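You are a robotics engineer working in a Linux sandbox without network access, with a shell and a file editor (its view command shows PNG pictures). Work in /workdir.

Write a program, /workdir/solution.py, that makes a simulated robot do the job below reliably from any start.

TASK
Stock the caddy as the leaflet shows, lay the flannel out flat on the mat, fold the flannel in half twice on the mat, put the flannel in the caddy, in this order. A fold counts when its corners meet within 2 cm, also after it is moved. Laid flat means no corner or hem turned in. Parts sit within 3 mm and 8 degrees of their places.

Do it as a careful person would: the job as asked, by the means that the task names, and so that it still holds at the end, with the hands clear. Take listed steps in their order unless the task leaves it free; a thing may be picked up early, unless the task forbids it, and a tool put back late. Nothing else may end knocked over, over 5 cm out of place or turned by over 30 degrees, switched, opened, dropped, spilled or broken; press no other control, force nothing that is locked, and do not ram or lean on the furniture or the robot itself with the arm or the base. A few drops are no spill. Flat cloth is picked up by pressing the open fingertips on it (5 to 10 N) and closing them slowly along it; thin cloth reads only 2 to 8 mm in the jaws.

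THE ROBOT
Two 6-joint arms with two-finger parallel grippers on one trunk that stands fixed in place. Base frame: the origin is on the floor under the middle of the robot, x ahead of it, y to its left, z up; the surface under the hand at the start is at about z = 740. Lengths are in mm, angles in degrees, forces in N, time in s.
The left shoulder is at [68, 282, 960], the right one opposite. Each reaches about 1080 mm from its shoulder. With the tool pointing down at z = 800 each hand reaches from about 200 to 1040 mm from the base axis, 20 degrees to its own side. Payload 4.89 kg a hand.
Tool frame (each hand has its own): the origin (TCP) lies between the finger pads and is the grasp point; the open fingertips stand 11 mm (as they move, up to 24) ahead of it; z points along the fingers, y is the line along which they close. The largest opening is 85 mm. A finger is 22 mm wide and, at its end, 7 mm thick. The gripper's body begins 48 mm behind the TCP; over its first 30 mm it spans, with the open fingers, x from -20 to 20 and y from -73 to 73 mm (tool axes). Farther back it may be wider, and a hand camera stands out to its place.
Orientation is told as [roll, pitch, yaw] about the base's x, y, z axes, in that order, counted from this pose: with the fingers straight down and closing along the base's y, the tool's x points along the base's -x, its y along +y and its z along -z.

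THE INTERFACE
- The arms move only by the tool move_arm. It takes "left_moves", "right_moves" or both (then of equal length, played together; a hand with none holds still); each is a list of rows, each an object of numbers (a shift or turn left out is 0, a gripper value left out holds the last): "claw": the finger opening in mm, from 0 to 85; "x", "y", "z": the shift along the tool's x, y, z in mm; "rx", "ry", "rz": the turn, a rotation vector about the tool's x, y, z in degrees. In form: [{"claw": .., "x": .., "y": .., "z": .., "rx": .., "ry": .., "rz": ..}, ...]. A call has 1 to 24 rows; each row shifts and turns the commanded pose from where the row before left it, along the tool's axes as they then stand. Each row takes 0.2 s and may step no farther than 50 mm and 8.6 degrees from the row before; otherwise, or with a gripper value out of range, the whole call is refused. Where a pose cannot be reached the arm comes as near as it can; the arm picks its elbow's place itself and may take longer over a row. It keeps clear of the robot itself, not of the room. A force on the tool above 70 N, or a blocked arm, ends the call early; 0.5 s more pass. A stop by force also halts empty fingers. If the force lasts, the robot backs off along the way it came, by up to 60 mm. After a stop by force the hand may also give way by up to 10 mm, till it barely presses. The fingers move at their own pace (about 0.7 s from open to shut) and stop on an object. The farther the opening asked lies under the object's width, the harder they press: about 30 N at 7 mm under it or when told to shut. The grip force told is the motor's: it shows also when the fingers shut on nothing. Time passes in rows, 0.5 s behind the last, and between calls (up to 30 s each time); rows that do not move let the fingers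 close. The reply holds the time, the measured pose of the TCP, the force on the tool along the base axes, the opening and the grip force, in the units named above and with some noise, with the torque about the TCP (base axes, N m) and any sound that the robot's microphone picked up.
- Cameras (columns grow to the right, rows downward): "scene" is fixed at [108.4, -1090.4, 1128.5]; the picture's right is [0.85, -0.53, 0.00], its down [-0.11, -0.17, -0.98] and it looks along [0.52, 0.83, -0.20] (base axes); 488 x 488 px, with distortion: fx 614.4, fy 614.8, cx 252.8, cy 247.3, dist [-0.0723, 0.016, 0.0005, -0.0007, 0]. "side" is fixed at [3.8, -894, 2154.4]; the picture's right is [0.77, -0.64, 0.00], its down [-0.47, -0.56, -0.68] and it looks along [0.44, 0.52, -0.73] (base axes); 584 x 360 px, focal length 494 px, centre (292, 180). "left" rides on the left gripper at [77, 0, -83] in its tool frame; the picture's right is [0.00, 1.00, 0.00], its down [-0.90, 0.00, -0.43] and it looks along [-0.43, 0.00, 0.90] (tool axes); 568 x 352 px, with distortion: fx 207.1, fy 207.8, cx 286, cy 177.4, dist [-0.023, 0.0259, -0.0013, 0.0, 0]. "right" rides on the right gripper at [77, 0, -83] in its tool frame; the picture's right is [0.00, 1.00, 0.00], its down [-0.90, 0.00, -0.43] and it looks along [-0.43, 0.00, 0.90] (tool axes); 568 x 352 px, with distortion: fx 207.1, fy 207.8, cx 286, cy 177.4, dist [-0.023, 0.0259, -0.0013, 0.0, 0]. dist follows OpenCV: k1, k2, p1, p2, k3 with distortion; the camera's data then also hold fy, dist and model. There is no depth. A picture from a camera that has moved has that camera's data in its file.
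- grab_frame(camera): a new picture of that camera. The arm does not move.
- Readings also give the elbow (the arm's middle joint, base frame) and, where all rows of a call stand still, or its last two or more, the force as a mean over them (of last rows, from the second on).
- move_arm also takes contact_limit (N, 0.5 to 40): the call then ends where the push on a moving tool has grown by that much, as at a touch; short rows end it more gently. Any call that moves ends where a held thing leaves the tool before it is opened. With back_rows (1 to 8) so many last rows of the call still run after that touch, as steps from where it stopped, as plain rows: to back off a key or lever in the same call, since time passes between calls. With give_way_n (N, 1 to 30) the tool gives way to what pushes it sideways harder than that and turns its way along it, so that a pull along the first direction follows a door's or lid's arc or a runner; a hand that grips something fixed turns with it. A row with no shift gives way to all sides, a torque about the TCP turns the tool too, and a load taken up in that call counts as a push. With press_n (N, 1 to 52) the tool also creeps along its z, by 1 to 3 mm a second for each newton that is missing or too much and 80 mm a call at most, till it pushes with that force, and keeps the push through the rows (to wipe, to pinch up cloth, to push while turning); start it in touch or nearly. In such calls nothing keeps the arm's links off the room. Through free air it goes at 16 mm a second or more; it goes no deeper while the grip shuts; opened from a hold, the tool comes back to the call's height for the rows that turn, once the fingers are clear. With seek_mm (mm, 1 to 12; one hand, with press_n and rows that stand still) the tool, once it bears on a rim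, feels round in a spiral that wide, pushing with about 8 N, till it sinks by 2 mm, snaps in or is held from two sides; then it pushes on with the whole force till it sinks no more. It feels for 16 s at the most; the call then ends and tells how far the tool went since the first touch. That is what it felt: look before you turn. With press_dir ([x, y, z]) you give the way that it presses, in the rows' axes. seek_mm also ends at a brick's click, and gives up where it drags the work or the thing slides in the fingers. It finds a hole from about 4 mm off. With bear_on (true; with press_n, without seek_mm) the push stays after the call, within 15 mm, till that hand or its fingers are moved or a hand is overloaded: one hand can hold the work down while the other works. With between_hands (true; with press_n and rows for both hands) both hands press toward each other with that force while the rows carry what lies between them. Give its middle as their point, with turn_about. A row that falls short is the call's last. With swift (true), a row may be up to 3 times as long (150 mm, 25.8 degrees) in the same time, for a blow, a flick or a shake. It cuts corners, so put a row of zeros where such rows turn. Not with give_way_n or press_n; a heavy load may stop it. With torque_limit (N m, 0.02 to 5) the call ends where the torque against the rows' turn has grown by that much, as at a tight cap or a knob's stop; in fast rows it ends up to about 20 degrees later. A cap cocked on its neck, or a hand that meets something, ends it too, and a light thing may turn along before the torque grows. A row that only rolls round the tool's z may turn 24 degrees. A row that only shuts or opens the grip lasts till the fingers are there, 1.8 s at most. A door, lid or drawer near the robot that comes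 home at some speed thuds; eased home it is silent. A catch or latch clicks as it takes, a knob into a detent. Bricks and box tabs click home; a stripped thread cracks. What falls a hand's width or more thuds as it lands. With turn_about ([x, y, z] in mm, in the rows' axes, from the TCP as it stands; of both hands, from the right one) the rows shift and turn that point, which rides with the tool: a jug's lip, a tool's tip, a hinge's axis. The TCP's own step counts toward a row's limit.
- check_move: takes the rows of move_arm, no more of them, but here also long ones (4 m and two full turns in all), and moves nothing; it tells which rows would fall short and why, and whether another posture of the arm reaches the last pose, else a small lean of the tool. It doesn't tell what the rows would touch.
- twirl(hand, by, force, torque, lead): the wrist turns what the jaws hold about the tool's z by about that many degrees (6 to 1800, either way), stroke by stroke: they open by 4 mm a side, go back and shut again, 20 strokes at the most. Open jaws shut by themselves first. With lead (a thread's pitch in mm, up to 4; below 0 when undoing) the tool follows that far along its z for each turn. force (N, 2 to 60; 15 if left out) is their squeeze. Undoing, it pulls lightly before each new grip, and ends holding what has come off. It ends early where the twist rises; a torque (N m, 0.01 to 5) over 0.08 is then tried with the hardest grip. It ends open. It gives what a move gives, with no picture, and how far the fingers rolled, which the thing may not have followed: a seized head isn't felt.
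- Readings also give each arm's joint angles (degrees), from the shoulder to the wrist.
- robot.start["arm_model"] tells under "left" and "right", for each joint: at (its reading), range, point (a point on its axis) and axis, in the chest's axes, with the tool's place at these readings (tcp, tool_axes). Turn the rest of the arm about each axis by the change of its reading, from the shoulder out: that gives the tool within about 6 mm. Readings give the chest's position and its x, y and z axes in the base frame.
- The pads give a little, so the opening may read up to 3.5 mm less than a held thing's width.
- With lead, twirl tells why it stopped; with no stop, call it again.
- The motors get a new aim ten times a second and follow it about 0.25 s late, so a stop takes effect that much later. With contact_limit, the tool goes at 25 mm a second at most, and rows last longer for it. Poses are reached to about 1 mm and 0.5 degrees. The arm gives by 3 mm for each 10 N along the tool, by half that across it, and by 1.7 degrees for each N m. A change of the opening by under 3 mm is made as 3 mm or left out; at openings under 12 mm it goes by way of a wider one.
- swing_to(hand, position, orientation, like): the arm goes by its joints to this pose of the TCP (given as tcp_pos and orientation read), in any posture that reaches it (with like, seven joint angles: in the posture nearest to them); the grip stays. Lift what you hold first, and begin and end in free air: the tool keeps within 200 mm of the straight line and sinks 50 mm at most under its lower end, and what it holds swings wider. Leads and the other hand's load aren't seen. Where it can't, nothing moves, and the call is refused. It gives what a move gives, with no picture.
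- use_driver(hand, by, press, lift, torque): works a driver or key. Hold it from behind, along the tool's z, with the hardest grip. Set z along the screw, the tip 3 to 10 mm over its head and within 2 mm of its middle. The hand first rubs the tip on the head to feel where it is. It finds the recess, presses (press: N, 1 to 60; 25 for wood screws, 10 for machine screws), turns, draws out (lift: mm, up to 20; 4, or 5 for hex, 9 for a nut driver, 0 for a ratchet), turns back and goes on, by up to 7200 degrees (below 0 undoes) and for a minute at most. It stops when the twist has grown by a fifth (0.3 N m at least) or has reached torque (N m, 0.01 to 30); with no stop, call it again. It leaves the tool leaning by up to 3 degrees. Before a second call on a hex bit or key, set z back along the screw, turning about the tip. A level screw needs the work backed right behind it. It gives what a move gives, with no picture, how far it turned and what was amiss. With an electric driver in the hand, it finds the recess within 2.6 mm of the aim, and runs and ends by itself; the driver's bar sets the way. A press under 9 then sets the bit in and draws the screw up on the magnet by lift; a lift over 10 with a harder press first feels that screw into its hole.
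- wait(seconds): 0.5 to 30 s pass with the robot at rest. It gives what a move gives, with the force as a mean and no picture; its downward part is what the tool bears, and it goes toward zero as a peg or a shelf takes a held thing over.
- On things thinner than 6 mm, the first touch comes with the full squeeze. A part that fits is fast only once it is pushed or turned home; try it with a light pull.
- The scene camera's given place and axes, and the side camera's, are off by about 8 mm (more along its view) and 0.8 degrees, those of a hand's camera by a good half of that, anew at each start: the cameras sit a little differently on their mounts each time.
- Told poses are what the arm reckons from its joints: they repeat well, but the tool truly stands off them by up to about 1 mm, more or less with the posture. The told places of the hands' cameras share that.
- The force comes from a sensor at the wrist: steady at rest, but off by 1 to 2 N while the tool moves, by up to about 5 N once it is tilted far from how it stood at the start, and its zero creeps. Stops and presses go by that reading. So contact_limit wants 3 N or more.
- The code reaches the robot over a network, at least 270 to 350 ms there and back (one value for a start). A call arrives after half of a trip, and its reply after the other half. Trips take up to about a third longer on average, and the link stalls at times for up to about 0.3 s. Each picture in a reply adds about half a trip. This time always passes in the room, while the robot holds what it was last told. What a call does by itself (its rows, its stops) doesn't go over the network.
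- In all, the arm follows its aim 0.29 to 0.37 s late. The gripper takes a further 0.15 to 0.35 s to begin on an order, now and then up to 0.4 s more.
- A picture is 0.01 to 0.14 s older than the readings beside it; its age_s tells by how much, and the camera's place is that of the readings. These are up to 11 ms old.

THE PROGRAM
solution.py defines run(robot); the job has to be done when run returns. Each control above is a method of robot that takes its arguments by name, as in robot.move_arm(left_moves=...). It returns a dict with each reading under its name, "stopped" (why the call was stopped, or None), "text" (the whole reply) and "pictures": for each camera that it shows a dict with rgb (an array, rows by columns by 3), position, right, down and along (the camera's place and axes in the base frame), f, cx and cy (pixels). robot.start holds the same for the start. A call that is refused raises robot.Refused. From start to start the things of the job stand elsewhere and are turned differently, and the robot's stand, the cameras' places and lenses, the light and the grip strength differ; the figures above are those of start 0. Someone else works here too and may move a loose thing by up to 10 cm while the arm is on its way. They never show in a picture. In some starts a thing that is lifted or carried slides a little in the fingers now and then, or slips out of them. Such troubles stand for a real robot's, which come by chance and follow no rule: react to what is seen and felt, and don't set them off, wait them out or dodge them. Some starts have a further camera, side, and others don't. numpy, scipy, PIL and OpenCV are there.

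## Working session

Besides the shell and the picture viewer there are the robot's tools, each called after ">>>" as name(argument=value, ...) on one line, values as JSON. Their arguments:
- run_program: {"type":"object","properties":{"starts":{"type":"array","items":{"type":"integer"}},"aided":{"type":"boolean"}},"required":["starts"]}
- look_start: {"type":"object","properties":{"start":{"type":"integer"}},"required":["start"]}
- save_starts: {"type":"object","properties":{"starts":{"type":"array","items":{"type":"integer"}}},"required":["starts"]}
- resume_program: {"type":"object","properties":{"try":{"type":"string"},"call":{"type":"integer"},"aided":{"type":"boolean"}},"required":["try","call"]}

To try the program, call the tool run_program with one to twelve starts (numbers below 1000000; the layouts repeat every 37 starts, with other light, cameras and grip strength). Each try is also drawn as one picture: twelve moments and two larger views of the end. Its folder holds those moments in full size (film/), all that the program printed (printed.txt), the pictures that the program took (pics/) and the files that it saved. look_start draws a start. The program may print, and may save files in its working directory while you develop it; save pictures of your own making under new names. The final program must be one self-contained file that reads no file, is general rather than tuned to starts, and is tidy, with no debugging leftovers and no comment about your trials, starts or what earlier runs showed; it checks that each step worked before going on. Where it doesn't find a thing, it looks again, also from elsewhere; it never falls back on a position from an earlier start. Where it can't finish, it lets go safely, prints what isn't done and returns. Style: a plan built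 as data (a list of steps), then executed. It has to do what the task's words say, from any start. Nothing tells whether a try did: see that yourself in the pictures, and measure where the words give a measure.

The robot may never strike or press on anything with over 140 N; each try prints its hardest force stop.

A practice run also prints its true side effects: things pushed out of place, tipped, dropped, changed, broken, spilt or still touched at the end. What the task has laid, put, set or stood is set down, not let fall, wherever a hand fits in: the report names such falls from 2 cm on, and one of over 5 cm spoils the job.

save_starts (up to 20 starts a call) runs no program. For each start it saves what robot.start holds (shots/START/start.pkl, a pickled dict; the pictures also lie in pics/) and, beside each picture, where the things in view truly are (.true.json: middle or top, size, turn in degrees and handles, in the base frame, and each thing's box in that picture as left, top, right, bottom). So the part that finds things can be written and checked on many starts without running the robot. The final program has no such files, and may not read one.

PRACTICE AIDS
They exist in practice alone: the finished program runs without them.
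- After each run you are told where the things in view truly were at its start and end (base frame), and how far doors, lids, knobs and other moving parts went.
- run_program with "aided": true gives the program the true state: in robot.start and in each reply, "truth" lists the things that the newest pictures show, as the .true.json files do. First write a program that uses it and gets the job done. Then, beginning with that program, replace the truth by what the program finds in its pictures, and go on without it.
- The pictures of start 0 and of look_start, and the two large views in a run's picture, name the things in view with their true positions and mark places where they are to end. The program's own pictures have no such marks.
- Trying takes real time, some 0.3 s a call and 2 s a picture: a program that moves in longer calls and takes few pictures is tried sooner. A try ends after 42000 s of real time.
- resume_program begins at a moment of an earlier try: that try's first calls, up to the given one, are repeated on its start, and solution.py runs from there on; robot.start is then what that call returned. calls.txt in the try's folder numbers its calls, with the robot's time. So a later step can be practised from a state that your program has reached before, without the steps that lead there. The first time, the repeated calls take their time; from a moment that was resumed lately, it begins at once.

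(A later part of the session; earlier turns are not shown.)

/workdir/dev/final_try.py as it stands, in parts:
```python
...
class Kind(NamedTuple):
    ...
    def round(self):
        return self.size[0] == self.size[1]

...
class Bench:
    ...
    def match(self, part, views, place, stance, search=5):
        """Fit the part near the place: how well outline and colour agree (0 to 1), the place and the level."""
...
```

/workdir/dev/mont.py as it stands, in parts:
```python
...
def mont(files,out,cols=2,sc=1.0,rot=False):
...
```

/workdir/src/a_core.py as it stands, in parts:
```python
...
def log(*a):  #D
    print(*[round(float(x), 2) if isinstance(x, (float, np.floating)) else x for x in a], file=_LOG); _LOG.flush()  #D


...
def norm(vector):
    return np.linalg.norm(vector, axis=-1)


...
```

>>> run_program(starts=[27,28,29,30,31,32,33,34,35,36])

```text
start 27: the program ran to its end; ended at 837 s after 377 calls; force stops 0; side effects: none; picture: runs/059_start27/film.png
truly, at the start (base frame, mm): red compound stick middle [1040.0, -119.0, 771.0], turned 146.0 degrees; green compound stick middle [1012.0, -174.0, 771.0], turned -140.0 degrees; white compound stick middle [695.0, -222.0, 771.0], turned -160.0 degrees; felt drum middle [657.0, -102.0, 754.0], turned -142.0 degrees; felt drum middle [855.0, -95.0, 754.0], turned 82.0 degrees; polish pot middle [610.0, -166.0, 764.0], turned -67.0 degrees; flannel middle [852.0, 384.0, 764.0], its own corners [[921.0, 450.0, 759.0], [843.0, 403.0, 743.0], [787.0, 291.0, 743.0], [891.0, 370.0, 743.0]], 16% lying open; mat top [783.0, 405.0, 742.0], turned -90.0 degrees; caddy top [731.0, 60.0, 746.0], turned -90.0 degrees
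truly, at the end (base frame, mm): red compound stick middle [883.0, 155.0, 779.0], turned 89.0 degrees; green compound stick middle [883.0, 118.0, 779.0], turned -91.0 degrees; white compound stick middle [883.0, 82.0, 779.0], turned 89.0 degrees; felt drum middle [882.0, 47.0, 782.0], turned -54.0 degrees; felt drum middle [882.0, 12.0, 782.0], turned 151.0 degrees; polish pot middle [882.0, -29.0, 772.0], turned -91.0 degrees; flannel middle [728.0, 46.0, 751.0], its own corners [[656.0, 114.0, 750.0], [665.0, 132.0, 761.0], [666.0, 137.0, 749.0], [661.0, 119.0, 749.0]], 26% lying open; mat top [783.0, 405.0, 742.0], turned -90.0 degrees; caddy top [733.0, 61.0, 746.0], turned -90.0 degrees
    0 s  find the mat, the caddy and the parts
   32 s  seat the first stick
   82 s  seat the second stick
  110 s  seat the third stick
  147 s  seat the first drum
  178 s  seat the second drum
  213 s  seat the pot
  252 s  seat the parts that had to wait
  252 s  lay the flannel out flat
  265 s  flannel: open up
  428 s  flannel: fling
  497 s  flannel: brush corners
  512 s  flannel: iron corners
  545 s  fold the flannel in half
  656 s  fold the flannel in half again
  733 s  see where the caddy stands
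  747 s  put the flannel in the caddy
  832 s  take the hands clear

start 28: the program ran to its end; ended at 797 s after 364 calls; force stops 0; side effects: none; picture: runs/059_start28/film.png
truly, at the start (base frame, mm): red compound stick middle [638.0, -262.0, 771.0], turned 174.0 degrees; green compound stick middle [966.0, -359.0, 771.0], turned 73.0 degrees; white compound stick middle [696.0, -263.0, 771.0], turned -170.0 degrees; felt drum middle [759.0, -382.0, 754.0], turned 128.0 degrees; felt drum middle [917.0, -240.0, 754.0], turned -46.0 degrees; polish pot middle [847.0, -267.0, 764.0], turned -171.0 degrees; flannel middle [802.0, 277.0, 763.0], its own corners [[845.0, 371.0, 751.0], [787.0, 289.0, 743.0], [754.0, 163.0, 743.0], [854.0, 267.0, 743.0]], 18% lying open; mat top [783.0, 255.0, 742.0], turned -90.0 degrees; caddy top [731.0, -90.0, 746.0], turned -90.0 degrees
truly, at the end (base frame, mm): red compound stick middle [881.0, 5.0, 779.0], turned 90.0 degrees; green compound stick middle [880.0, -31.0, 779.0], turned 90.0 degrees; white compound stick middle [881.0, -66.0, 779.0], turned -90.0 degrees; felt drum middle [880.0, -103.0, 782.0], turned -162.0 degrees; felt drum middle [880.0, -137.0, 782.0], turned 53.0 degrees; polish pot middle [880.0, -178.0, 772.0], turned -90.0 degrees; flannel middle [735.0, -87.0, 752.0], its own corners [[655.0, -16.0, 750.0], [666.0, -27.0, 761.0], [656.0, -14.0, 753.0], [669.0, -6.0, 751.0]], 25% lying open; mat top [783.0, 255.0, 742.0], turned -90.0 degrees; caddy top [731.0, -89.0, 746.0], turned -90.0 degrees; polishing caddy middle [763.0, -89.0, 764.0], turned -90.0 degrees
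    0 s  find the mat, the caddy and the parts
   34 s  seat the first stick
   85 s  seat the second stick
  114 s  seat the third stick
  143 s  seat the first drum
  162 s  looking for the felt drum again: the jaws did not take it
  204 s  seat the second drum
  238 s  seat the pot
  280 s  seat the parts that had to wait
  280 s  lay the flannel out flat
  294 s  flannel: open up
  457 s  flannel: fling
  527 s  flannel: brush corners
  549 s  flannel: iron corners
  582 s  fold the flannel in half
  652 s  fold the flannel in half again
  698 s  see where the caddy stands
  712 s  put the flannel in the caddy
  793 s  take the hands clear

start 29: the program ran to its end; ended at 1745 s after 785 calls; force stops 0; side effects: none; picture: runs/059_start29/film.png
truly, at the start (base frame, mm): red compound stick middle [872.0, -190.0, 771.0], turned -85.0 degrees; green compound stick middle [669.0, -395.0, 771.0], turned 11.0 degrees; white compound stick middle [886.0, -327.0, 771.0], turned 41.0 degrees; felt drum middle [902.0, -258.0, 754.0], turned 20.0 degrees; felt drum middle [704.0, -204.0, 754.0], turned -88.0 degrees; polish pot middle [700.0, -298.0, 764.0], turned -4.0 degrees; flannel middle [736.0, 324.0, 765.0], its own corners [[808.0, 397.0, 753.0], [730.0, 345.0, 743.0], [655.0, 244.0, 743.0], [788.0, 295.0, 743.0]], 17% lying open; mat top [783.0, 305.0, 742.0], turned -90.0 degrees; caddy top [731.0, -40.0, 746.0], turned -90.0 degrees
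truly, at the end (base frame, mm): red compound stick middle [882.0, 54.0, 779.0], turned -90.0 degrees; green compound stick middle [881.0, 18.0, 779.0], turned 90.0 degrees; white compound stick middle [881.0, -18.0, 779.0], turned 90.0 degrees; felt drum middle [881.0, -88.0, 782.0], turned 90.0 degrees; felt drum middle [881.0, -54.0, 782.0], turned -18.0 degrees; polish pot middle [881.0, -130.0, 772.0], turned -93.0 degrees; flannel middle [735.0, -39.0, 753.0], its own corners [[666.0, 47.0, 753.0], [660.0, 35.0, 751.0], [655.0, 28.0, 749.0], [657.0, 29.0, 753.0]], 26% lying open; mat top [783.0, 305.0, 742.0], turned -90.0 degrees; caddy top [731.0, -40.0, 746.0], turned -90.0 degrees
    0 s  find the mat, the caddy and the parts
   33 s  seat the first stick
   78 s  seat the second stick
  107 s  seat the third stick
  134 s  seat the first drum
  161 s  seat the second drum
  188 s  seat the pot
  227 s  seat the parts that had to wait
  227 s  lay the flannel out flat
  239 s  flannel: open up
  454 s  flannel: fling
  519 s  flannel: brush corners
  535 s  flannel: smooth
  579 s  flannel: fling
  646 s  flannel: brush corners
  660 s  flannel: smooth
  717 s  flannel: fling
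  786 s  flannel: brush corners
  802 s  flannel: smooth
  854 s  flannel: fling
  920 s  flannel: brush corners
  935 s  flannel: iron corners
  969 s  fold the flannel in half
 1049 s  going back: fell short
 1049 s  lay the flannel out flat
 1070 s  flannel: open up
 1230 s  flannel: fling
 1305 s  flannel: brush corners
 1320 s  flannel: smooth
 1381 s  flannel: fling
 1449 s  flannel: brush corners
 1466 s  flannel: iron corners
 1508 s  fold the flannel in half
 1592 s  fold the flannel in half again
 1649 s  see where the caddy stands
 1662 s  put the flannel in the caddy
 1740 s  take the hands clear

start 30: the program ran to its end; ended at 998 s after 445 calls; force stops 0; side effects: none; picture: runs/059_start30/film.png
truly, at the start (base frame, mm): red compound stick middle [920.0, -255.0, 771.0], turned -80.0 degrees; green compound stick middle [783.0, -155.0, 771.0], turned -69.0 degrees; white compound stick middle [898.0, -177.0, 771.0], turned 11.0 degrees; felt drum middle [680.0, -329.0, 754.0], turned -124.0 degrees; felt drum middle [716.0, -203.0, 754.0], turned 82.0 degrees; polish pot middle [650.0, -186.0, 764.0], turned 32.0 degrees; flannel middle [803.0, 300.0, 763.0], its own corners [[856.0, 376.0, 748.0], [787.0, 311.0, 743.0], [751.0, 205.0, 743.0], [845.0, 285.0, 743.0]], 17% lying open; mat top [783.0, 355.0, 742.0], turned -90.0 degrees; caddy top [731.0, 10.0, 746.0], turned -90.0 degrees; polishing caddy middle [763.0, 10.0, 764.0], turned -90.0 degrees
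truly, at the end (base frame, mm): red compound stick middle [880.0, 107.0, 779.0], turned -90.0 degrees; green compound stick middle [880.0, 71.0, 779.0], turned -90.0 degrees; white compound stick middle [880.0, 34.0, 779.0], turned 91.0 degrees; felt drum middle [880.0, -36.0, 782.0], turned -54.0 degrees; felt drum middle [880.0, -1.0, 782.0], turned 152.0 degrees; polish pot middle [880.0, -78.0, 772.0], turned -93.0 degrees; flannel middle [728.0, 15.0, 751.0], its own corners [[651.0, 90.0, 756.0], [654.0, 79.0, 749.0], [656.0, 95.0, 752.0], [650.0, 84.0, 747.0]], 26% lying open; mat top [783.0, 355.0, 742.0], turned -90.0 degrees; caddy top [730.0, 12.0, 746.0], turned -90.0 degrees
    0 s  find the mat, the caddy and the parts
   32 s  seat the first stick
   78 s  seat the second stick
  113 s  seat the third stick
  146 s  seat the first drum
  179 s  seat the second drum
  211 s  seat the pot
  251 s  seat the parts that had to wait
  251 s  lay the flannel out flat
  265 s  flannel: open up
  430 s  flannel: fling
  501 s  flannel: brush corners
  517 s  flannel: open up
  641 s  flannel: fling
  708 s  flannel: brush corners
  724 s  flannel: iron corners
  768 s  fold the flannel in half
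  840 s  fold the flannel in half again
  901 s  see where the caddy stands
  916 s  put the flannel in the caddy
  994 s  take the hands clear

start 31: the program ran to its end; ended at 1354 s after 602 calls; force stops 0; side effects: none; picture: runs/059_start31/film.png
truly, at the start (base frame, mm): red compound stick middle [720.0, -242.0, 771.0], turned 123.0 degrees; green compound stick middle [927.0, -238.0, 771.0], turned 150.0 degrees; white compound stick middle [998.0, -164.0, 771.0], turned 45.0 degrees; felt drum middle [824.0, -314.0, 754.0], turned 47.0 degrees; felt drum middle [829.0, -241.0, 754.0], turned -153.0 degrees; polish pot middle [737.0, -382.0, 764.0], turned -167.0 degrees; flannel middle [819.0, 319.0, 764.0], its own corners [[879.0, 390.0, 750.0], [806.0, 328.0, 743.0], [743.0, 229.0, 743.0], [865.0, 305.0, 743.0]], 17% lying open; mat top [783.0, 305.0, 742.0], turned -90.0 degrees; caddy top [731.0, -40.0, 746.0], turned -90.0 degrees; polishing caddy middle [763.0, -40.0, 764.0], turned -90.0 degrees
truly, at the end (base frame, mm): red compound stick middle [881.0, 54.0, 779.0], turned 90.0 degrees; green compound stick middle [880.0, 19.0, 779.0], turned -90.0 degrees; white compound stick middle [880.0, -17.0, 779.0], turned 88.0 degrees; felt drum middle [880.0, -87.0, 782.0], turned -23.0 degrees; felt drum middle [880.0, -53.0, 782.0], turned -76.0 degrees; polish pot middle [880.0, -128.0, 772.0], turned -89.0 degrees; flannel middle [730.0, -34.0, 753.0], its own corners [[653.0, 42.0, 752.0], [656.0, 38.0, 758.0], [649.0, 33.0, 760.0], [652.0, 38.0, 752.0]], 25% lying open; mat top [783.0, 305.0, 742.0], turned -90.0 degrees; caddy top [730.0, -39.0, 746.0], turned -90.0 degrees
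    0 s  find the mat, the caddy and the parts
   30 s  seat the first stick
   80 s  seat the second stick
  109 s  seat the third stick
  135 s  seat the first drum
  168 s  seat the second drum
  198 s  seat the pot
  238 s  seat the parts that had to wait
  238 s  lay the flannel out flat
  249 s  flannel: open up
  416 s  flannel: fling
  483 s  flannel: iron corners
  525 s  fold the flannel in half
  596 s  fold the flannel in half again
  642 s  see where the caddy stands
  656 s  put the flannel in the caddy
  720 s  going back: the flannel does not lie as a neat oblong
  720 s  lay the flannel out flat
  735 s  flannel: open up
  764 s  flannel: open up
 1000 s  flannel: fling
 1069 s  flannel: brush corners
 1086 s  flannel: iron corners
 1119 s  fold the flannel in half
 1215 s  fold the flannel in half again
 1260 s  see where the caddy stands
 1274 s  put the flannel in the caddy
 1350 s  take the hands clear

start 32: the program ran to its end; ended at 783 s after 356 calls; force stops 0; side effects: none; picture: runs/059_start32/film.png
truly, at the start (base frame, mm): red compound stick middle [772.0, -233.0, 771.0], turned -140.0 degrees; green compound stick middle [1039.0, -237.0, 771.0], turned 115.0 degrees; white compound stick middle [866.0, -241.0, 771.0], turned -171.0 degrees; felt drum middle [920.0, -268.0, 754.0], turned 129.0 degrees; felt drum middle [944.0, -206.0, 754.0], turned 53.0 degrees; polish pot middle [770.0, -335.0, 764.0], turned -9.0 degrees; flannel middle [908.0, 298.0, 765.0], its own corners [[951.0, 385.0, 754.0], [898.0, 319.0, 743.0], [838.0, 189.0, 743.0], [966.0, 295.0, 743.0]], 18% lying open; mat top [883.0, 305.0, 742.0], turned -90.0 degrees; caddy top [831.0, -40.0, 746.0], turned -90.0 degrees; polishing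 caddy middle [863.0, -40.0, 764.0], turned -90.0 degrees
truly, at the end (base frame, mm): red compound stick middle [979.0, 56.0, 779.0], turned -90.0 degrees; green compound stick middle [979.0, 20.0, 779.0], turned 89.0 degrees; white compound stick middle [979.0, -16.0, 779.0], turned -90.0 degrees; felt drum middle [980.0, -86.0, 782.0], turned -154.0 degrees; felt drum middle [979.0, -52.0, 782.0], turned 123.0 degrees; polish pot middle [979.0, -128.0, 772.0], turned -90.0 degrees; flannel middle [827.0, -40.0, 752.0], its own corners [[744.0, 32.0, 754.0], [759.0, 40.0, 750.0], [749.0, 33.0, 751.0], [751.0, 31.0, 757.0]], 26% lying open; mat top [883.0, 305.0, 742.0], turned -90.0 degrees; caddy top [830.0, -39.0, 746.0], turned -90.0 degrees
    0 s  find the mat, the caddy and the parts
   30 s  seat the first stick
   80 s  seat the second stick
  115 s  seat the third stick
  145 s  seat the first drum
  176 s  seat the second drum
  211 s  seat the pot
  265 s  seat the parts that had to wait
  265 s  lay the flannel out flat
  278 s  flannel: open up
  413 s  flannel: fling
  484 s  flannel: brush corners
  502 s  flannel: iron corners
  546 s  fold the flannel in half
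  618 s  fold the flannel in half again
  683 s  see where the caddy stands
  699 s  put the flannel in the caddy
  779 s  take the hands clear

start 33: the program ran to its end; ended at 1361 s after 590 calls; force stops 0; side effects: none; picture: runs/059_start33/film.png
truly, at the start (base frame, mm): red compound stick middle [651.0, -331.0, 771.0], turned -118.0 degrees; green compound stick middle [902.0, -237.0, 771.0], turned -64.0 degrees; white compound stick middle [718.0, -318.0, 771.0], turned 55.0 degrees; felt drum middle [951.0, -174.0, 754.0], turned 179.0 degrees; felt drum middle [971.0, -288.0, 754.0], turned -174.0 degrees; polish pot middle [621.0, -197.0, 764.0], turned -54.0 degrees; flannel middle [794.0, 244.0, 765.0], its own corners [[850.0, 331.0, 756.0], [784.0, 258.0, 743.0], [733.0, 143.0, 743.0], [848.0, 241.0, 743.0]], 18% lying open; mat top [783.0, 305.0, 742.0], turned -90.0 degrees; caddy top [731.0, -40.0, 746.0], turned -90.0 degrees
truly, at the end (base frame, mm): red compound stick middle [884.0, 54.0, 779.0], turned -90.0 degrees; green compound stick middle [883.0, 18.0, 779.0], turned 90.0 degrees; white compound stick middle [884.0, -17.0, 779.0], turned 90.0 degrees; felt drum middle [883.0, -88.0, 782.0], turned -110.0 degrees; felt drum middle [883.0, -54.0, 782.0], turned -104.0 degrees; polish pot middle [883.0, -130.0, 772.0], turned -90.0 degrees; flannel middle [736.0, -35.0, 750.0], its own corners [[653.0, 32.0, 749.0], [659.0, 36.0, 753.0], [655.0, 32.0, 758.0], [651.0, 32.0, 747.0]], 26% lying open; mat top [783.0, 305.0, 742.0], turned -90.0 degrees; caddy top [733.0, -40.0, 746.0], turned -90.0 degrees
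    0 s  find the mat, the caddy and the parts
   31 s  seat the first stick
   78 s  seat the second stick
  111 s  seat the third stick
  138 s  seat the first drum
  156 s  looking for the felt drum again: the jaws did not take it
  197 s  seat the second drum
  225 s  seat the pot
  264 s  seat the parts that had to wait
  264 s  lay the flannel out flat
  275 s  flannel: open up
  525 s  flannel: open up
  745 s  flannel: fling
  812 s  flannel: smooth
  865 s  flannel: fling
  933 s  flannel: brush corners
  957 s  flannel: smooth
 1010 s  flannel: fling
 1081 s  flannel: brush corners
 1098 s  flannel: iron corners
 1140 s  fold the flannel in half
 1221 s  fold the flannel in half again
 1267 s  see where the caddy stands
 1281 s  put the flannel in the caddy
 1356 s  take the hands clear

start 34: the program ran to its end; ended at 1723 s after 734 calls; force stops 0; side effects: none; picture: runs/059_start34/film.png
truly, at the start (base frame, mm): red compound stick middle [674.0, -224.0, 771.0], turned 153.0 degrees; green compound stick middle [716.0, -288.0, 771.0], turned 3.0 degrees; white compound stick middle [914.0, -322.0, 771.0], turned -56.0 degrees; felt drum middle [776.0, -261.0, 754.0], turned -103.0 degrees; felt drum middle [963.0, -240.0, 754.0], turned -151.0 degrees; polish pot middle [847.0, -242.0, 764.0], turned 151.0 degrees; flannel middle [758.0, 286.0, 765.0], its own corners [[774.0, 377.0, 755.0], [740.0, 298.0, 743.0], [733.0, 171.0, 743.0], [814.0, 289.0, 743.0]], 17% lying open; mat top [783.0, 305.0, 742.0], turned -90.0 degrees; caddy top [731.0, -40.0, 746.0], turned -90.0 degrees; polishing caddy middle [763.0, -40.0, 764.0], turned -90.0 degrees
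truly, at the end (base frame, mm): red compound stick middle [882.0, 53.0, 779.0], turned -90.0 degrees; green compound stick middle [882.0, 18.0, 779.0], turned 90.0 degrees; white compound stick middle [881.0, -18.0, 779.0], turned 90.0 degrees; felt drum middle [881.0, -54.0, 782.0], turned -34.0 degrees; felt drum middle [882.0, -88.0, 782.0], turned -80.0 degrees; polish pot middle [882.0, -130.0, 772.0], turned -89.0 degrees; flannel middle [732.0, -39.0, 751.0], its own corners [[653.0, 37.0, 761.0], [666.0, 22.0, 751.0], [664.0, 40.0, 747.0], [651.0, 25.0, 750.0]], 26% lying open; mat top [783.0, 305.0, 742.0], turned -90.0 degrees; caddy top [731.0, -40.0, 746.0], turned -90.0 degrees
    0 s  find the mat, the caddy and the parts
   30 s  seat the first stick
   81 s  seat the second stick
  112 s  seat the third stick
  144 s  seat the first drum
  177 s  seat the second drum
  206 s  seat the pot
  250 s  seat the parts that had to wait
  250 s  lay the flannel out flat
  262 s  flannel: open up
  424 s  flannel: open up
  703 s  flannel: fling
  798 s  flannel: brush corners
  814 s  flannel: open up
  828 s  putting the flannel down: stopped in row 7 (left hand): the held thing left the tool; the commanded pose is now the measured one
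  840 s  flannel: smooth
  892 s  flannel: fling
  962 s  flannel: iron corners
 1004 s  fold the flannel in half
 1074 s  fold the flannel in half again
 1150 s  going back: the lower hem would not lie out
 1150 s  lay the flannel out flat
 1169 s  flannel: open up
 1372 s  flannel: fling
 1441 s  flannel: brush corners
 1459 s  flannel: iron corners
 1493 s  fold the flannel in half
 1578 s  fold the flannel in half again
 1626 s  see where the caddy stands
 1640 s  put the flannel in the caddy
 1719 s  take the hands clear

start 35: the program ran to its end; ended at 815 s after 386 calls; force stops 0; side effects: none; picture: runs/059_start35/film.png
truly, at the start (base frame, mm): red compound stick middle [845.0, -397.0, 771.0], turned -28.0 degrees; green compound stick middle [875.0, -315.0, 771.0], turned -138.0 degrees; white compound stick middle [841.0, -254.0, 771.0], turned 135.0 degrees; felt drum middle [956.0, -336.0, 754.0], turned -102.0 degrees; felt drum middle [666.0, -257.0, 754.0], turned -7.0 degrees; polish pot middle [731.0, -253.0, 764.0], turned -83.0 degrees; flannel middle [811.0, 277.0, 764.0], its own corners [[821.0, 382.0, 760.0], [794.0, 291.0, 743.0], [793.0, 148.0, 743.0], [857.0, 289.0, 743.0]], 19% lying open; mat top [833.0, 255.0, 742.0], turned -90.0 degrees; caddy top [781.0, -90.0, 746.0], turned -90.0 degrees
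truly, at the end (base frame, mm): red compound stick middle [927.0, 3.0, 779.0], turned -91.0 degrees; green compound stick middle [926.0, -33.0, 779.0], turned -92.0 degrees; white compound stick middle [926.0, -70.0, 779.0], turned 89.0 degrees; felt drum middle [925.0, -139.0, 782.0], turned -34.0 degrees; felt drum middle [926.0, -105.0, 782.0], turned 63.0 degrees; polish pot middle [926.0, -181.0, 772.0], turned -90.0 degrees; flannel middle [776.0, -84.0, 750.0], its own corners [[702.0, -5.0, 750.0], [698.0, -14.0, 747.0], [697.0, -13.0, 756.0], [697.0, -12.0, 754.0]], 26% lying open; mat top [833.0, 255.0, 742.0], turned -90.0 degrees; caddy top [776.0, -90.0, 746.0], turned -91.0 degrees
    0 s  find the mat, the caddy and the parts
   31 s  seat the first stick
   80 s  seat the second stick
  109 s  seat the third stick
  140 s  seat the first drum
  184 s  seat the second drum
  216 s  seat the pot
  256 s  seat the parts that had to wait
  256 s  lay the flannel out flat
  268 s  flannel: open up
  430 s  flannel: smooth
  480 s  flannel: fling
  546 s  flannel: iron corners
  589 s  fold the flannel in half
  680 s  fold the flannel in half again
  724 s  see where the caddy stands
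  738 s  put the flannel in the caddy
  811 s  take the hands clear

start 36: the program ran to its end; ended at 738 s after 344 calls; force stops 0; side effects: none; picture: runs/059_start36/film.png
truly, at the start (base frame, mm): red compound stick middle [749.0, -417.0, 771.0], turned 155.0 degrees; green compound stick middle [950.0, -194.0, 771.0], turned -103.0 degrees; white compound stick middle [887.0, -286.0, 771.0], turned 85.0 degrees; felt drum middle [722.0, -471.0, 754.0], turned 39.0 degrees; felt drum middle [956.0, -289.0, 754.0], turned 43.0 degrees; polish pot middle [817.0, -378.0, 764.0], turned -132.0 degrees; flannel middle [832.0, 152.0, 763.0], its own corners [[869.0, 239.0, 750.0], [815.0, 163.0, 743.0], [804.0, 36.0, 743.0], [882.0, 158.0, 743.0]], 18% lying open; mat top [783.0, 205.0, 742.0], turned -90.0 degrees; caddy top [731.0, -140.0, 746.0], turned -90.0 degrees; polishing caddy middle [763.0, -140.0, 764.0], turned -90.0 degrees
truly, at the end (base frame, mm): red compound stick middle [880.0, -45.0, 779.0], turned 90.0 degrees; green compound stick middle [879.0, -80.0, 779.0], turned -90.0 degrees; white compound stick middle [880.0, -117.0, 779.0], turned 90.0 degrees; felt drum middle [880.0, -153.0, 782.0], turned 109.0 degrees; felt drum middle [880.0, -187.0, 782.0], turned 112.0 degrees; polish pot middle [880.0, -228.0, 772.0], turned -89.0 degrees; flannel middle [730.0, -133.0, 752.0], its own corners [[647.0, -67.0, 751.0], [654.0, -65.0, 759.0], [647.0, -62.0, 755.0], [654.0, -59.0, 752.0]], 25% lying open; mat top [783.0, 205.0, 742.0], turned -90.0 degrees; caddy top [730.0, -139.0, 746.0], turned -90.0 degrees; polishing caddy middle [762.0, -139.0, 764.0], turned -90.0 degrees
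    0 s  find the mat, the caddy and the parts
   30 s  seat the first stick
   79 s  seat the second stick
  107 s  seat the third stick
  135 s  seat the first drum
  166 s  seat the second drum
  200 s  seat the pot
  241 s  seat the parts that had to wait
  241 s  lay the flannel out flat
  253 s  flannel: open up
  409 s  flannel: fling
  478 s  flannel: iron corners
  522 s  fold the flannel in half
  593 s  fold the flannel in half again
  640 s  see where the caddy stands
  654 s  put the flannel in the caddy
  734 s  take the hands clear
```

```bash
cd /workdir; python - <<'EOF'
import numpy as np, itertools
C={27:[[656,114,750],[665,132,761],[666,137,749],[661,119,749]],
28:[[655,-16,750],[666,-27,761],[656,-14,753],[669,-6,751]],
29:[[666,47,753],[660,35,751],[655,28,749],[657,29,753]],
30:[[651,90,756],[654,79,749],[656,95,752],[650,84,747]],
31:[[653,42,752],[656,38,758],[649,33,760],[652,38,752]],
32:[[744,32,754],[759,40,750],[749,33,751],[751,31,757]],
33:[[653,32,749],[659,36,753],[655,32,758],[651,32,747]],
34:[[653,37,761],[666,22,751],[664,40,747],[651,25,750]],
35:[[702,-5,750],[698,-14,747],[697,-13,756],[697,-12,754]],
36:[[647,-67,751],[654,-65,759],[647,-62,755],[654,-59,752]]}
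for s,c in C.items():
    c=np.array(c,float)
    print(s,'3D',{f'{i}{j}':round(np.linalg.norm(c[i]-c[j]),1) for i,j in itertools.combinations(range(4),2)},'2Dmax',round(max(np.linalg.norm((c[i]-c[j])[:2]) for i,j in itertools.combinations(range(4),2)),1))
EOF
ls runs/059_start27 runs/059_start27/pics | head -30; ls runs/059_start27/pics | wc -l; for s in 27 28 29 30 31 32 33 34 35 36; do stat -c "%y %n" runs/059_start$s/calls.txt; done
```

```text
27 3D {'01': np.float64(22.9), '02': np.float64(25.1), '03': np.float64(7.1), '12': np.float64(13.0), '13': np.float64(18.1), '23': np.float64(18.7)} 2Dmax 25.1
28 3D {'01': np.float64(19.1), '02': np.float64(3.7), '03': np.float64(17.2), '12': np.float64(18.2), '13': np.float64(23.5), '23': np.float64(15.4)} 2Dmax 21.2
29 3D {'01': np.float64(13.6), '02': np.float64(22.3), '03': np.float64(20.1), '12': np.float64(8.8), '13': np.float64(7.0), '23': np.float64(4.6)} 2Dmax 22.0
30 3D {'01': np.float64(13.4), '02': np.float64(8.1), '03': np.float64(10.9), '12': np.float64(16.4), '13': np.float64(6.7), '23': np.float64(13.5)} 2Dmax 16.1
31 3D {'01': np.float64(7.8), '02': np.float64(12.7), '03': np.float64(4.1), '12': np.float64(8.8), '13': np.float64(7.2), '23': np.float64(9.9)} 2Dmax 9.8
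32 3D {'01': np.float64(17.5), '02': np.float64(5.9), '03': np.float64(7.7), '12': np.float64(12.2), '13': np.float64(13.9), '23': np.float64(6.6)} 2Dmax 17.0
33 3D {'01': np.float64(8.2), '02': np.float64(9.2), '03': np.float64(2.8), '12': np.float64(7.5), '13': np.float64(10.8), '23': np.float64(11.7)} 2Dmax 8.9
34 3D {'01': np.float64(22.2), '02': np.float64(18.1), '03': np.float64(16.4), '12': np.float64(18.5), '13': np.float64(15.3), '23': np.float64(20.1)} 2Dmax 19.8
35 3D {'01': np.float64(10.3), '02': np.float64(11.2), '03': np.float64(9.5), '12': np.float64(9.1), '13': np.float64(7.3), '23': np.float64(2.2)} 2Dmax 9.8
36 3D {'01': np.float64(10.8), '02': np.float64(6.4), '03': np.float64(10.7), '12': np.float64(8.6), '13': np.float64(9.2), '23': np.float64(8.2)} 2Dmax 10.6
runs/059_start27:
calls.txt
film
film.png
pics
printed.txt
solution.py

runs/059_start27/pics:
000_left.json
000_left.png
000_right.json
000_right.png
000_scene.json
000_scene.png
000_side.json
000_side.png
004_left.json
004_left.png
005_right.json
005_right.png
007_left.json
007_left.png
008_right.json
008_right.png
011_left.json
011_left.png
012_right.json
012_right.png
015_left.json
178
1970-01-01 00:00:00.000000000 +0000 runs/059_start27/calls.txt
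1970-01-01 00:00:00.000000000 +0000 runs/059_start28/calls.txt
1970-01-01 00:00:00.000000000 +0000 runs/059_start29/calls.txt
1970-01-01 00:00:00.000000000 +0000 runs/059_start30/calls.txt
1970-01-01 00:00:00.000000000 +0000 runs/059_start31/calls.txt
1970-01-01 00:00:00.000000000 +0000 runs/059_start32/calls.txt
1970-01-01 00:00:00.000000000 +0000 runs/059_start33/calls.txt
1970-01-01 00:00:00.000000000 +0000 runs/059_start34/calls.txt
1970-01-01 00:00:00.000000000 +0000 runs/059_start35/calls.txt
1970-01-01 00:00:00.000000000 +0000 runs/059_start36/calls.txt
```

```bash
cd /workdir; cat dev/lw.py; cat dev/mont.py; cat runs/059_start27/pics/004_left.json; echo; for s in 27 28 29 34; do ls runs/059_start$s/pics/*.png | tail -n 26 | xargs -n1 basename | tr '\n' ' '; echo; done
```

```text
# stow story: true corners (sorted by layer as they lay after fold 2) at each picture from the last FOLDED before the stow
import sys,re,numpy as np
for run in sys.argv[1:]:
    L=open(f'/workdir/runs/{run}/log.txt').read().split('\n'); cal=[l for l in L if l.startswith('calibration')][-1]; mat=np.array(eval(cal[cal.index('['):]))[12:14]-[188,198]
    idx=[i for i,l in enumerate(L) if l.startswith('STEP put')]
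    if not idx: continue
    print('==',run); order=None; prev=None; tag=''
    for l in L[idx[-1]:]:
        if l.startswith(('HOLDS','VAR','MISHAP','SHORT','LOST')): tag+=' '+l[:40]
        if l.startswith('   pic') and '[[' in l:
            c=np.array(eval(l[l.index('[['):l.index(']]')+2]),float)-[*mat,742]
            if order is None: order=np.argsort(c[:,2])
            c=c[order]
            if prev is not None and np.abs(c-prev).max()<3: continue
            prev=c; D=np.linalg.norm(c[:,None]-c,axis=-1).max(); m=np.median(c,0)
            print('p%-3s %-5s'%tuple(l.split()[1:3]),'at %4d,%4d,%3d '%tuple(m),' '.join('%3d,%3d,%3d|'%tuple(x) for x in c-m),'max %2d'%D,tag); tag=''
import sys
from PIL import Image, ImageDraw
def mont(files,out,cols=2,sc=1.0,rot=False):
    ims=[Image.open(f).convert('RGB') if isinstance(f,str) else Image.fromarray(f) for f in files]
    if rot: ims=[i.rotate(180) for i in ims]
    ims=[i.resize((int(i.width*sc),int(i.height*sc)),Image.BICUBIC) for i in ims]
    w=max(i.width for i in ims);h=max(i.height for i in ims)
    M=Image.new('RGB',(w*cols,h*((len(ims)+cols-1)//cols)))
    for j,im in enumerate(ims):
        ImageDraw.Draw(im).text((3,3),files[j].split('/')[-1] if isinstance(files[j],str) else str(j),fill=(255,255,0))
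        M.paste(im,((j%cols)*w,(j//cols)*h))
    M.save(out)
if __name__=='__main__':
    mont(sys.argv[5:],sys.argv[1],int(sys.argv[2]),float(sys.argv[3]),int(sys.argv[4]))
{"position": [652.7, 250.4, 1082.5], "right": [0.0011, 1.0, -0.0011], "down": [0.902, -0.0006, 0.4317], "along": [0.4317, -0.0014, -0.902], "f": 207.1, "cx": 286.0, "cy": 177.4, "fy": 207.8, "dist": [-0.023, 0.0259, -0.0013, 0.0, 0], "model": "radial", "age_s": 0.035}
274_left.png 280_left.png 297_left.png 304_left.png 310_left.png 317_left.png 323_left.png 338_right.png 339_left.png 344_right.png 345_left.png 351_left.png 353_left.png 367_right.png 368_left.png 373_right.png 374_left.png 379_right.png 380_left.png 386_left.png 389_left.png 391_left.png 393_left.png 395_left.png 420_right.png 426_right.png 
211_right.png 214_right.png 232_left.png 238_left.png 240_left.png 256_left.png 262_left.png 269_left.png 289_left.png 298_left.png 315_left.png 322_left.png 328_left.png 343_right.png 344_left.png 350_left.png 352_left.png 366_right.png 367_left.png 372_left.png 375_right.png 377_right.png 379_right.png 381_left.png 406_right.png 412_right.png 
668_left.png 681_left.png 688_left.png 694_left.png 714_left.png 721_left.png 741_left.png 747_left.png 753_left.png 768_right.png 769_left.png 774_right.png 775_left.png 780_left.png 782_left.png 796_right.png 797_left.png 802_right.png 803_left.png 808_left.png 811_right.png 813_right.png 815_right.png 817_left.png 841_right.png 847_right.png 
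621_left.png 627_left.png 629_left.png 642_left.png 648_left.png 655_left.png 674_left.png 680_left.png 697_left.png 703_left.png 709_left.png 724_right.png 725_left.png 730_right.png 731_left.png 736_left.png 738_left.png 751_right.png 752_left.png 758_left.png 761_right.png 763_right.png 765_right.png 767_left.png 790_right.png 797_right.png 
```

```bash
cd /workdir; for s in 43 45 50 58 59 61 63; do echo == $s; awk '/STEP fold the flannel in half/{f=1} f' runs/058_start$s/log.txt | grep -v "^   t" | grep -v "^caddy\|OVERVIEW" | python -c "
import sys,re,numpy as np,itertools
last=None
for l in sys.stdin:
    m=re.match(r'\s+pic (\d+) (\w+) (\[\[.*\]\])',l)
    if m:
        if m[3]==last: continue
        last=m[3]; c=np.array(eval(m[3]),float)
        d=max(np.linalg.norm(a-b) for a,b in itertools.combinations(c,2))
        print('  pic',m[1],m[3].replace(' ',''), round(d) if d<60 else '')
    elif l.startswith(('STEP','BITES','LOWER','MISHAP')): print(l.strip()[:110])
" | tail -n 22; done
```

```text
== 43
  pic 40 [[548,217,727],[857,210,748],[857,264,826],[558,270,813]] 
LOWER [-58.5  61. ] [264.5  56. ] [np.float64(5.0), np.float64(1.0)]
  pic 41 [[548,217,727],[857,209,747],[856,223,779],[556,237,764]] 
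  pic 43 [[549,217,726],[857,210,747],[858,209,750],[553,227,745]] 
STEP fold the flannel in half again 472.9
  pic 45 [[546,223,757],[856,208,746],[854,206,747],[551,229,764]] 
BITES [29.4 28.4] 154.0
  pic 47 [[581,276,829],[545,278,740],[545,263,732],[590,274,831]] 
LOWER [-56.5 117. ] [ 49.1 237.6] [np.float64(7.1), np.float64(4.7)]
  pic 49 [[557,266,783],[545,278,739],[545,263,732],[566,265,787]] 59
  pic 51 [[543,270,746],[544,276,736],[545,263,732],[551,270,758]] 28
STEP see where the caddy stands 520.2
STEP put the flannel in the caddy 533.8
  pic 56 [[547,269,766],[549,276,763],[551,263,761],[549,269,767]] 13
  pic 57 [[662,270,1022],[661,277,1020],[662,264,1017],[663,270,1021]] 13
  pic 58 [[608,307,772],[609,313,769],[612,300,767],[609,306,772]] 13
  pic 59 [[610,307,776],[610,313,771],[612,300,768],[616,307,782]] 16
  pic 60 [[608,308,772],[610,315,769],[612,301,767],[608,307,774]] 14
  pic 61 [[669,73,786],[675,78,783],[667,68,780],[669,72,787]] 13
  pic 62 [[659,87,752],[663,91,747],[655,82,747],[659,82,760]] 16
  pic 63 [[659,87,752],[663,91,748],[655,83,747],[659,82,760]] 16
STEP take the hands clear 613.0
== 45
  pic 38 [[597,258,739],[911,259,743],[906,270,778],[595,268,769]] 
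  pic 39 [[597,258,739],[911,259,743],[906,271,778],[595,268,769]] 
  pic 40 [[597,258,736],[911,259,743],[908,256,755],[595,262,737]] 
STEP fold the flannel in half again 394.6
  pic 42 [[600,258,756],[911,259,743],[907,257,754],[596,264,761]] 
BITES [28. 28.] 153.0
  pic 44 [[629,319,825],[599,346,754],[597,330,739],[632,322,830]] 
  pic 45 [[629,319,826],[599,346,754],[597,330,739],[631,322,830]] 
LOWER [-51.5 131. ] [ 56.7 247.2] [np.float64(8.9), np.float64(1.4)]
  pic 46 [[610,323,779],[599,345,754],[597,330,739],[612,327,784]] 48
  pic 48 [[597,335,751],[598,344,748],[597,330,739],[598,338,752]] 17
STEP see where the caddy stands 443.1
STEP put the flannel in the caddy 456.0
  pic 53 [[598,335,765],[599,344,763],[601,330,760],[599,338,765]] 14
  pic 54 [[713,334,1019],[712,343,1018],[712,328,1015],[713,336,1019]] 15
  pic 55 [[655,352,770],[656,361,767],[657,347,765],[656,355,770]] 14
  pic 56 [[657,351,775],[656,361,770],[659,347,769],[658,354,775]] 14
  pic 57 [[655,352,770],[656,362,767],[658,348,765],[657,355,770]] 14
  pic 58 [[713,122,783],[721,130,780],[711,119,778],[715,123,782]] 15
  pic 59 [[702,132,757],[709,140,755],[700,129,751],[706,132,758]] 15
  pic 60 [[702,133,756],[709,140,754],[700,129,751],[706,132,757]] 15
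STEP take the hands clear 537.8
== 50
  pic 51 [[597,119,746],[911,110,750],[914,122,774],[604,126,778]] 
  pic 52 [[597,119,746],[911,110,750],[914,123,774],[604,126,778]] 
  pic 53 [[597,119,745],[912,109,748],[913,110,749],[601,113,745]] 
STEP fold the flannel in half again 539.0
  pic 55 [[601,118,756],[911,109,747],[910,110,749],[599,115,758]] 
BITES [16.5 26.5] 156.32
  pic 57 [[632,173,824],[595,193,740],[595,186,740],[629,170,826]] 
  pic 58 [[632,173,824],[595,193,740],[595,186,740],[629,169,826]] 
LOWER [-53.  134.5] [ 53.5 251. ] [np.float64(2.9), np.float64(2.1)]
  pic 59 [[604,187,778],[595,193,740],[594,186,740],[601,183,780]] 42
  pic 61 [[594,195,748],[595,193,740],[595,186,740],[594,189,748]] 12
STEP see where the caddy stands 586.9
STEP put the flannel in the caddy 600.8
  pic 66 [[597,196,764],[598,193,762],[599,186,761],[596,189,767]] 11
  pic 67 [[713,196,1021],[712,193,1020],[712,186,1018],[713,189,1024]] 10
  pic 68 [[658,214,770],[658,211,768],[659,205,767],[656,207,773]] 10
  pic 69 [[661,214,776],[659,211,771],[661,205,770],[659,206,776]] 11
  pic 70 [[657,214,770],[658,212,768],[659,205,767],[656,206,772]] 10
  pic 71 [[724,-20,785],[723,-22,783],[718,-27,781],[717,-27,786]] 10
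  pic 72 [[713,-10,757],[710,-10,750],[706,-14,750],[708,-17,756]] 11
  pic 73 [[713,-10,755],[710,-10,749],[706,-14,749],[708,-17,755]] 10
STEP take the hands clear 681.1
== 58
  pic 51 [[551,264,741],[865,259,743],[868,314,825],[553,316,823]] 
LOWER [-43.6  59. ] [271.4  57. ] [np.float64(1.0), np.float64(1.4)]
  pic 53 [[551,265,741],[865,259,743],[868,272,776],[553,277,774]] 
  pic 55 [[551,265,740],[865,259,743],[868,259,750],[555,264,750]] 
STEP fold the flannel in half again 602.2
  pic 57 [[553,266,756],[865,260,743],[865,260,750],[555,265,756]] 
BITES [16.8 18.8] 157.01
  pic 59 [[583,320,824],[543,338,740],[544,333,730],[582,317,823]] 
LOWER [-57.  132.5] [ 47.  252.5] [np.float64(4.9), np.float64(3.8)]
  pic 61 [[549,333,779],[543,338,740],[543,333,731],[548,330,778]] 48
  pic 63 [[539,341,738],[543,337,738],[544,333,730],[540,335,749]] 20
STEP see where the caddy stands 652.7
STEP put the flannel in the caddy 667.5
  pic 68 [[545,340,770],[547,335,767],[549,332,764],[544,335,772]] 11
  pic 69 [[661,339,1029],[661,335,1026],[661,331,1023],[661,334,1032]] 10
  pic 70 [[608,359,775],[609,354,773],[612,351,770],[606,353,778]] 10
  pic 71 [[609,359,780],[611,355,777],[612,351,773],[616,353,787]] 15
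  pic 72 [[607,359,776],[610,355,773],[611,351,770],[607,353,777]] 11
  pic 73 [[673,125,790],[670,122,788],[669,118,784],[667,119,792]] 10
  pic 74 [[660,141,752],[659,139,750],[657,136,747],[657,133,761]] 14
MISHAP run:1924 < stow:1866 < check_tray:1876 < check_folds:1819
STEP lay the flannel out flat 737.6
== 59
  pic 42 [[860,207,749],[558,234,760],[559,222,726],[863,207,743]] 
STEP fold the flannel in half again 444.9
  pic 44 [[856,208,749],[546,223,761],[564,220,745],[859,207,743]] 
  pic 45 [[856,208,749],[546,223,761],[563,220,745],[859,207,743]] 
BITES [16.6 19.6] 152.03
  pic 46 [[542,261,735],[583,273,832],[586,267,811],[540,271,740]] 
LOWER [-59.5 115. ] [ 43.3 235.3] [np.float64(4.5), np.float64(5.9)]
  pic 48 [[547,268,740],[588,273,833],[592,267,812],[546,272,749]] 
LOWER [-51.5 119. ] [ 53.  237.5] [np.float64(4.0), np.float64(5.7)]
  pic 50 [[547,268,740],[554,273,784],[560,266,764],[546,272,748]] 45
  pic 52 [[547,267,739],[548,277,760],[547,275,739],[546,271,739]] 23
STEP see where the caddy stands 509.5
STEP put the flannel in the caddy 523.5
  pic 57 [[552,266,759],[546,276,768],[547,276,765],[549,271,762]] 15
  pic 58 [[662,267,1014],[662,277,1023],[662,277,1020],[662,272,1016]] 13
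  pic 59 [[612,298,764],[606,307,772],[608,308,769],[610,302,766]] 13
  pic 60 [[615,298,767],[622,310,782],[608,308,771],[612,303,770]] 20
  pic 61 [[613,298,764],[608,307,772],[608,308,770],[611,302,767]] 13
  pic 62 [[663,66,778],[667,74,786],[668,74,784],[665,69,780]] 12
  pic 63 [[653,80,752],[664,79,767],[657,85,752],[655,84,752]] 19
  pic 64 [[653,80,751],[664,79,766],[658,86,751],[655,84,751]] 19
STEP take the hands clear 610.3
== 61
  pic 47 [[907,196,751],[910,203,764],[602,227,775],[596,216,740]] 
  pic 48 [[907,195,746],[910,198,752],[599,214,749],[595,216,741]] 
STEP fold the flannel in half again 544.1
  pic 50 [[907,195,746],[909,199,752],[600,215,760],[598,217,761]] 
BITES [21.6 17.6] 155.05
  pic 52 [[594,270,738],[597,271,730],[631,270,828],[633,274,831]] 
  pic 53 [[594,270,738],[597,271,730],[632,270,828],[633,274,831]] 
LOWER [-55.8 121.2] [ 42.6 242.1] [np.float64(6.2), np.float64(5.7)]
  pic 54 [[593,270,738],[597,272,730],[603,267,783],[604,271,785]] 55
  pic 55 [[593,270,738],[597,272,730],[603,267,783],[604,271,786]] 56
  pic 56 [[593,270,738],[597,271,729],[594,271,758],[589,277,754]] 29
STEP see where the caddy stands 594.2
STEP put the flannel in the caddy 608.3
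  pic 61 [[598,268,765],[602,272,761],[595,271,770],[593,278,771]] 15
  pic 62 [[710,267,1022],[711,271,1015],[711,270,1026],[709,277,1028]] 14
  pic 63 [[659,301,769],[663,305,765],[656,304,775],[654,311,775]] 15
  pic 64 [[661,302,773],[664,306,768],[668,305,785],[662,311,784]] 17
  pic 65 [[660,301,770],[663,305,766],[657,304,775],[655,311,775]] 13
  pic 66 [[715,72,785],[719,72,780],[715,73,790],[719,79,791]] 13
  pic 67 [[703,87,748],[705,87,747],[705,83,763],[707,92,760]] 16
  pic 68 [[703,88,748],[705,87,747],[705,84,762],[706,92,759]] 15
STEP take the hands clear 690.4
== 63
  pic 42 [[860,76,776],[858,61,750],[547,72,747],[549,82,775]] 
  pic 43 [[860,76,775],[858,61,751],[547,72,747],[549,82,775]] 
  pic 44 [[861,63,748],[860,61,748],[552,67,729],[553,70,732]] 
STEP fold the flannel in half again 430.2
  pic 46 [[860,63,750],[859,61,749],[552,68,756],[551,70,758]] 
BITES [26.5 25.5] 154.0
  pic 48 [[545,131,739],[547,140,736],[582,122,825],[583,122,826]] 
  pic 49 [[545,131,739],[547,140,736],[583,121,825],[584,122,826]] 
LOWER [-53.  130.5] [ 55.9 245.4] [np.float64(2.9), np.float64(3.5)]
  pic 50 [[545,131,739],[547,140,736],[559,125,778],[560,126,780]] 48
  pic 52 [[545,131,738],[547,140,736],[548,132,743],[551,132,745]] 13
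STEP see where the caddy stands 477.0
STEP put the flannel in the caddy 490.7
  pic 57 [[552,131,760],[551,140,762],[552,132,762],[552,130,763]] 10
  pic 58 [[662,131,1015],[662,140,1017],[664,132,1016],[664,130,1016]] 10
  pic 59 [[610,154,765],[609,164,767],[610,155,767],[611,154,768]] 10
  pic 60 [[612,154,768],[610,163,769],[613,155,773],[614,153,773]] 11
  pic 61 [[611,154,765],[609,163,768],[610,155,768],[610,153,769]] 10
  pic 62 [[666,-80,779],[671,-74,781],[666,-81,781],[665,-83,782]] 11
  pic 63 [[656,-67,749],[661,-62,748],[658,-70,754],[657,-74,755]] 14
  pic 64 [[656,-67,749],[661,-62,748],[658,-70,753],[657,-74,754]] 14
STEP take the hands clear 567.7
```

```bash
cd /workdir; cat > dev/fv.py <<'EOF'
# usage: fv.py cols scale run:idx,idx ... (negative idx = from the end); crops round the flannel
import sys,glob,json,numpy as np,cv2
sys.path.insert(0,'/workdir/dev')
from mont import mont
from PIL import Image, ImageDraw
cols,size=int(sys.argv[1]),int(sys.argv[2]); ims=[]
for a in sys.argv[3:]:
    run,idx=a.split(':'); F=sorted(glob.glob(f'/workdir/runs/{run}/pics/*.png'),key=lambda f:int(f.split('/')[-1].split('_')[0]))
    for t in idx.split(','):
        f=F[int(t)] if int(t)<0 else [f for f in F if int(f.split('/')[-1].split('_')[0])==int(t)][0]
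        im=np.array(Image.open(f).convert('RGB').rotate(180)).astype(float)
        L=np.log(im+4); m=((L[...,1]-L[...,2])-0.6*abs(L[...,0]-L[...,1])>0.55)&(im[...,0]>60)
        n,lab,st,_=cv2.connectedComponentsWithStats(m.astype(np.uint8)); k=1+st[1:,4].argmax(); x,y,w,h=st[k,:4]
        r=max(w,h)/2+12; cx,cy=x+w/2,y+h/2
        g=np.clip(im*190/np.percentile(im[lab==k][:,0],90),0,255).astype(np.uint8)
        I=Image.fromarray(g).crop((int(cx-r),int(cy-r),int(cx+r),int(cy+r))).resize((size,size),Image.BICUBIC)
        ImageDraw.Draw(I).text((3,size-12),run[4:]+' '+f.split('/')[-1][:-4],fill=(255,60,60)); ims.append(np.array(I))
mont(ims,'/workdir/v/a.png',cols,1)
EOF
python dev/fv.py 5 380 059_start27:351,386,395,420,426 059_start28:350,372,381,406,412 059_start29:780,808,817,841,847 059_start34:736,758,767,790,797
```

```text
(no output)
```

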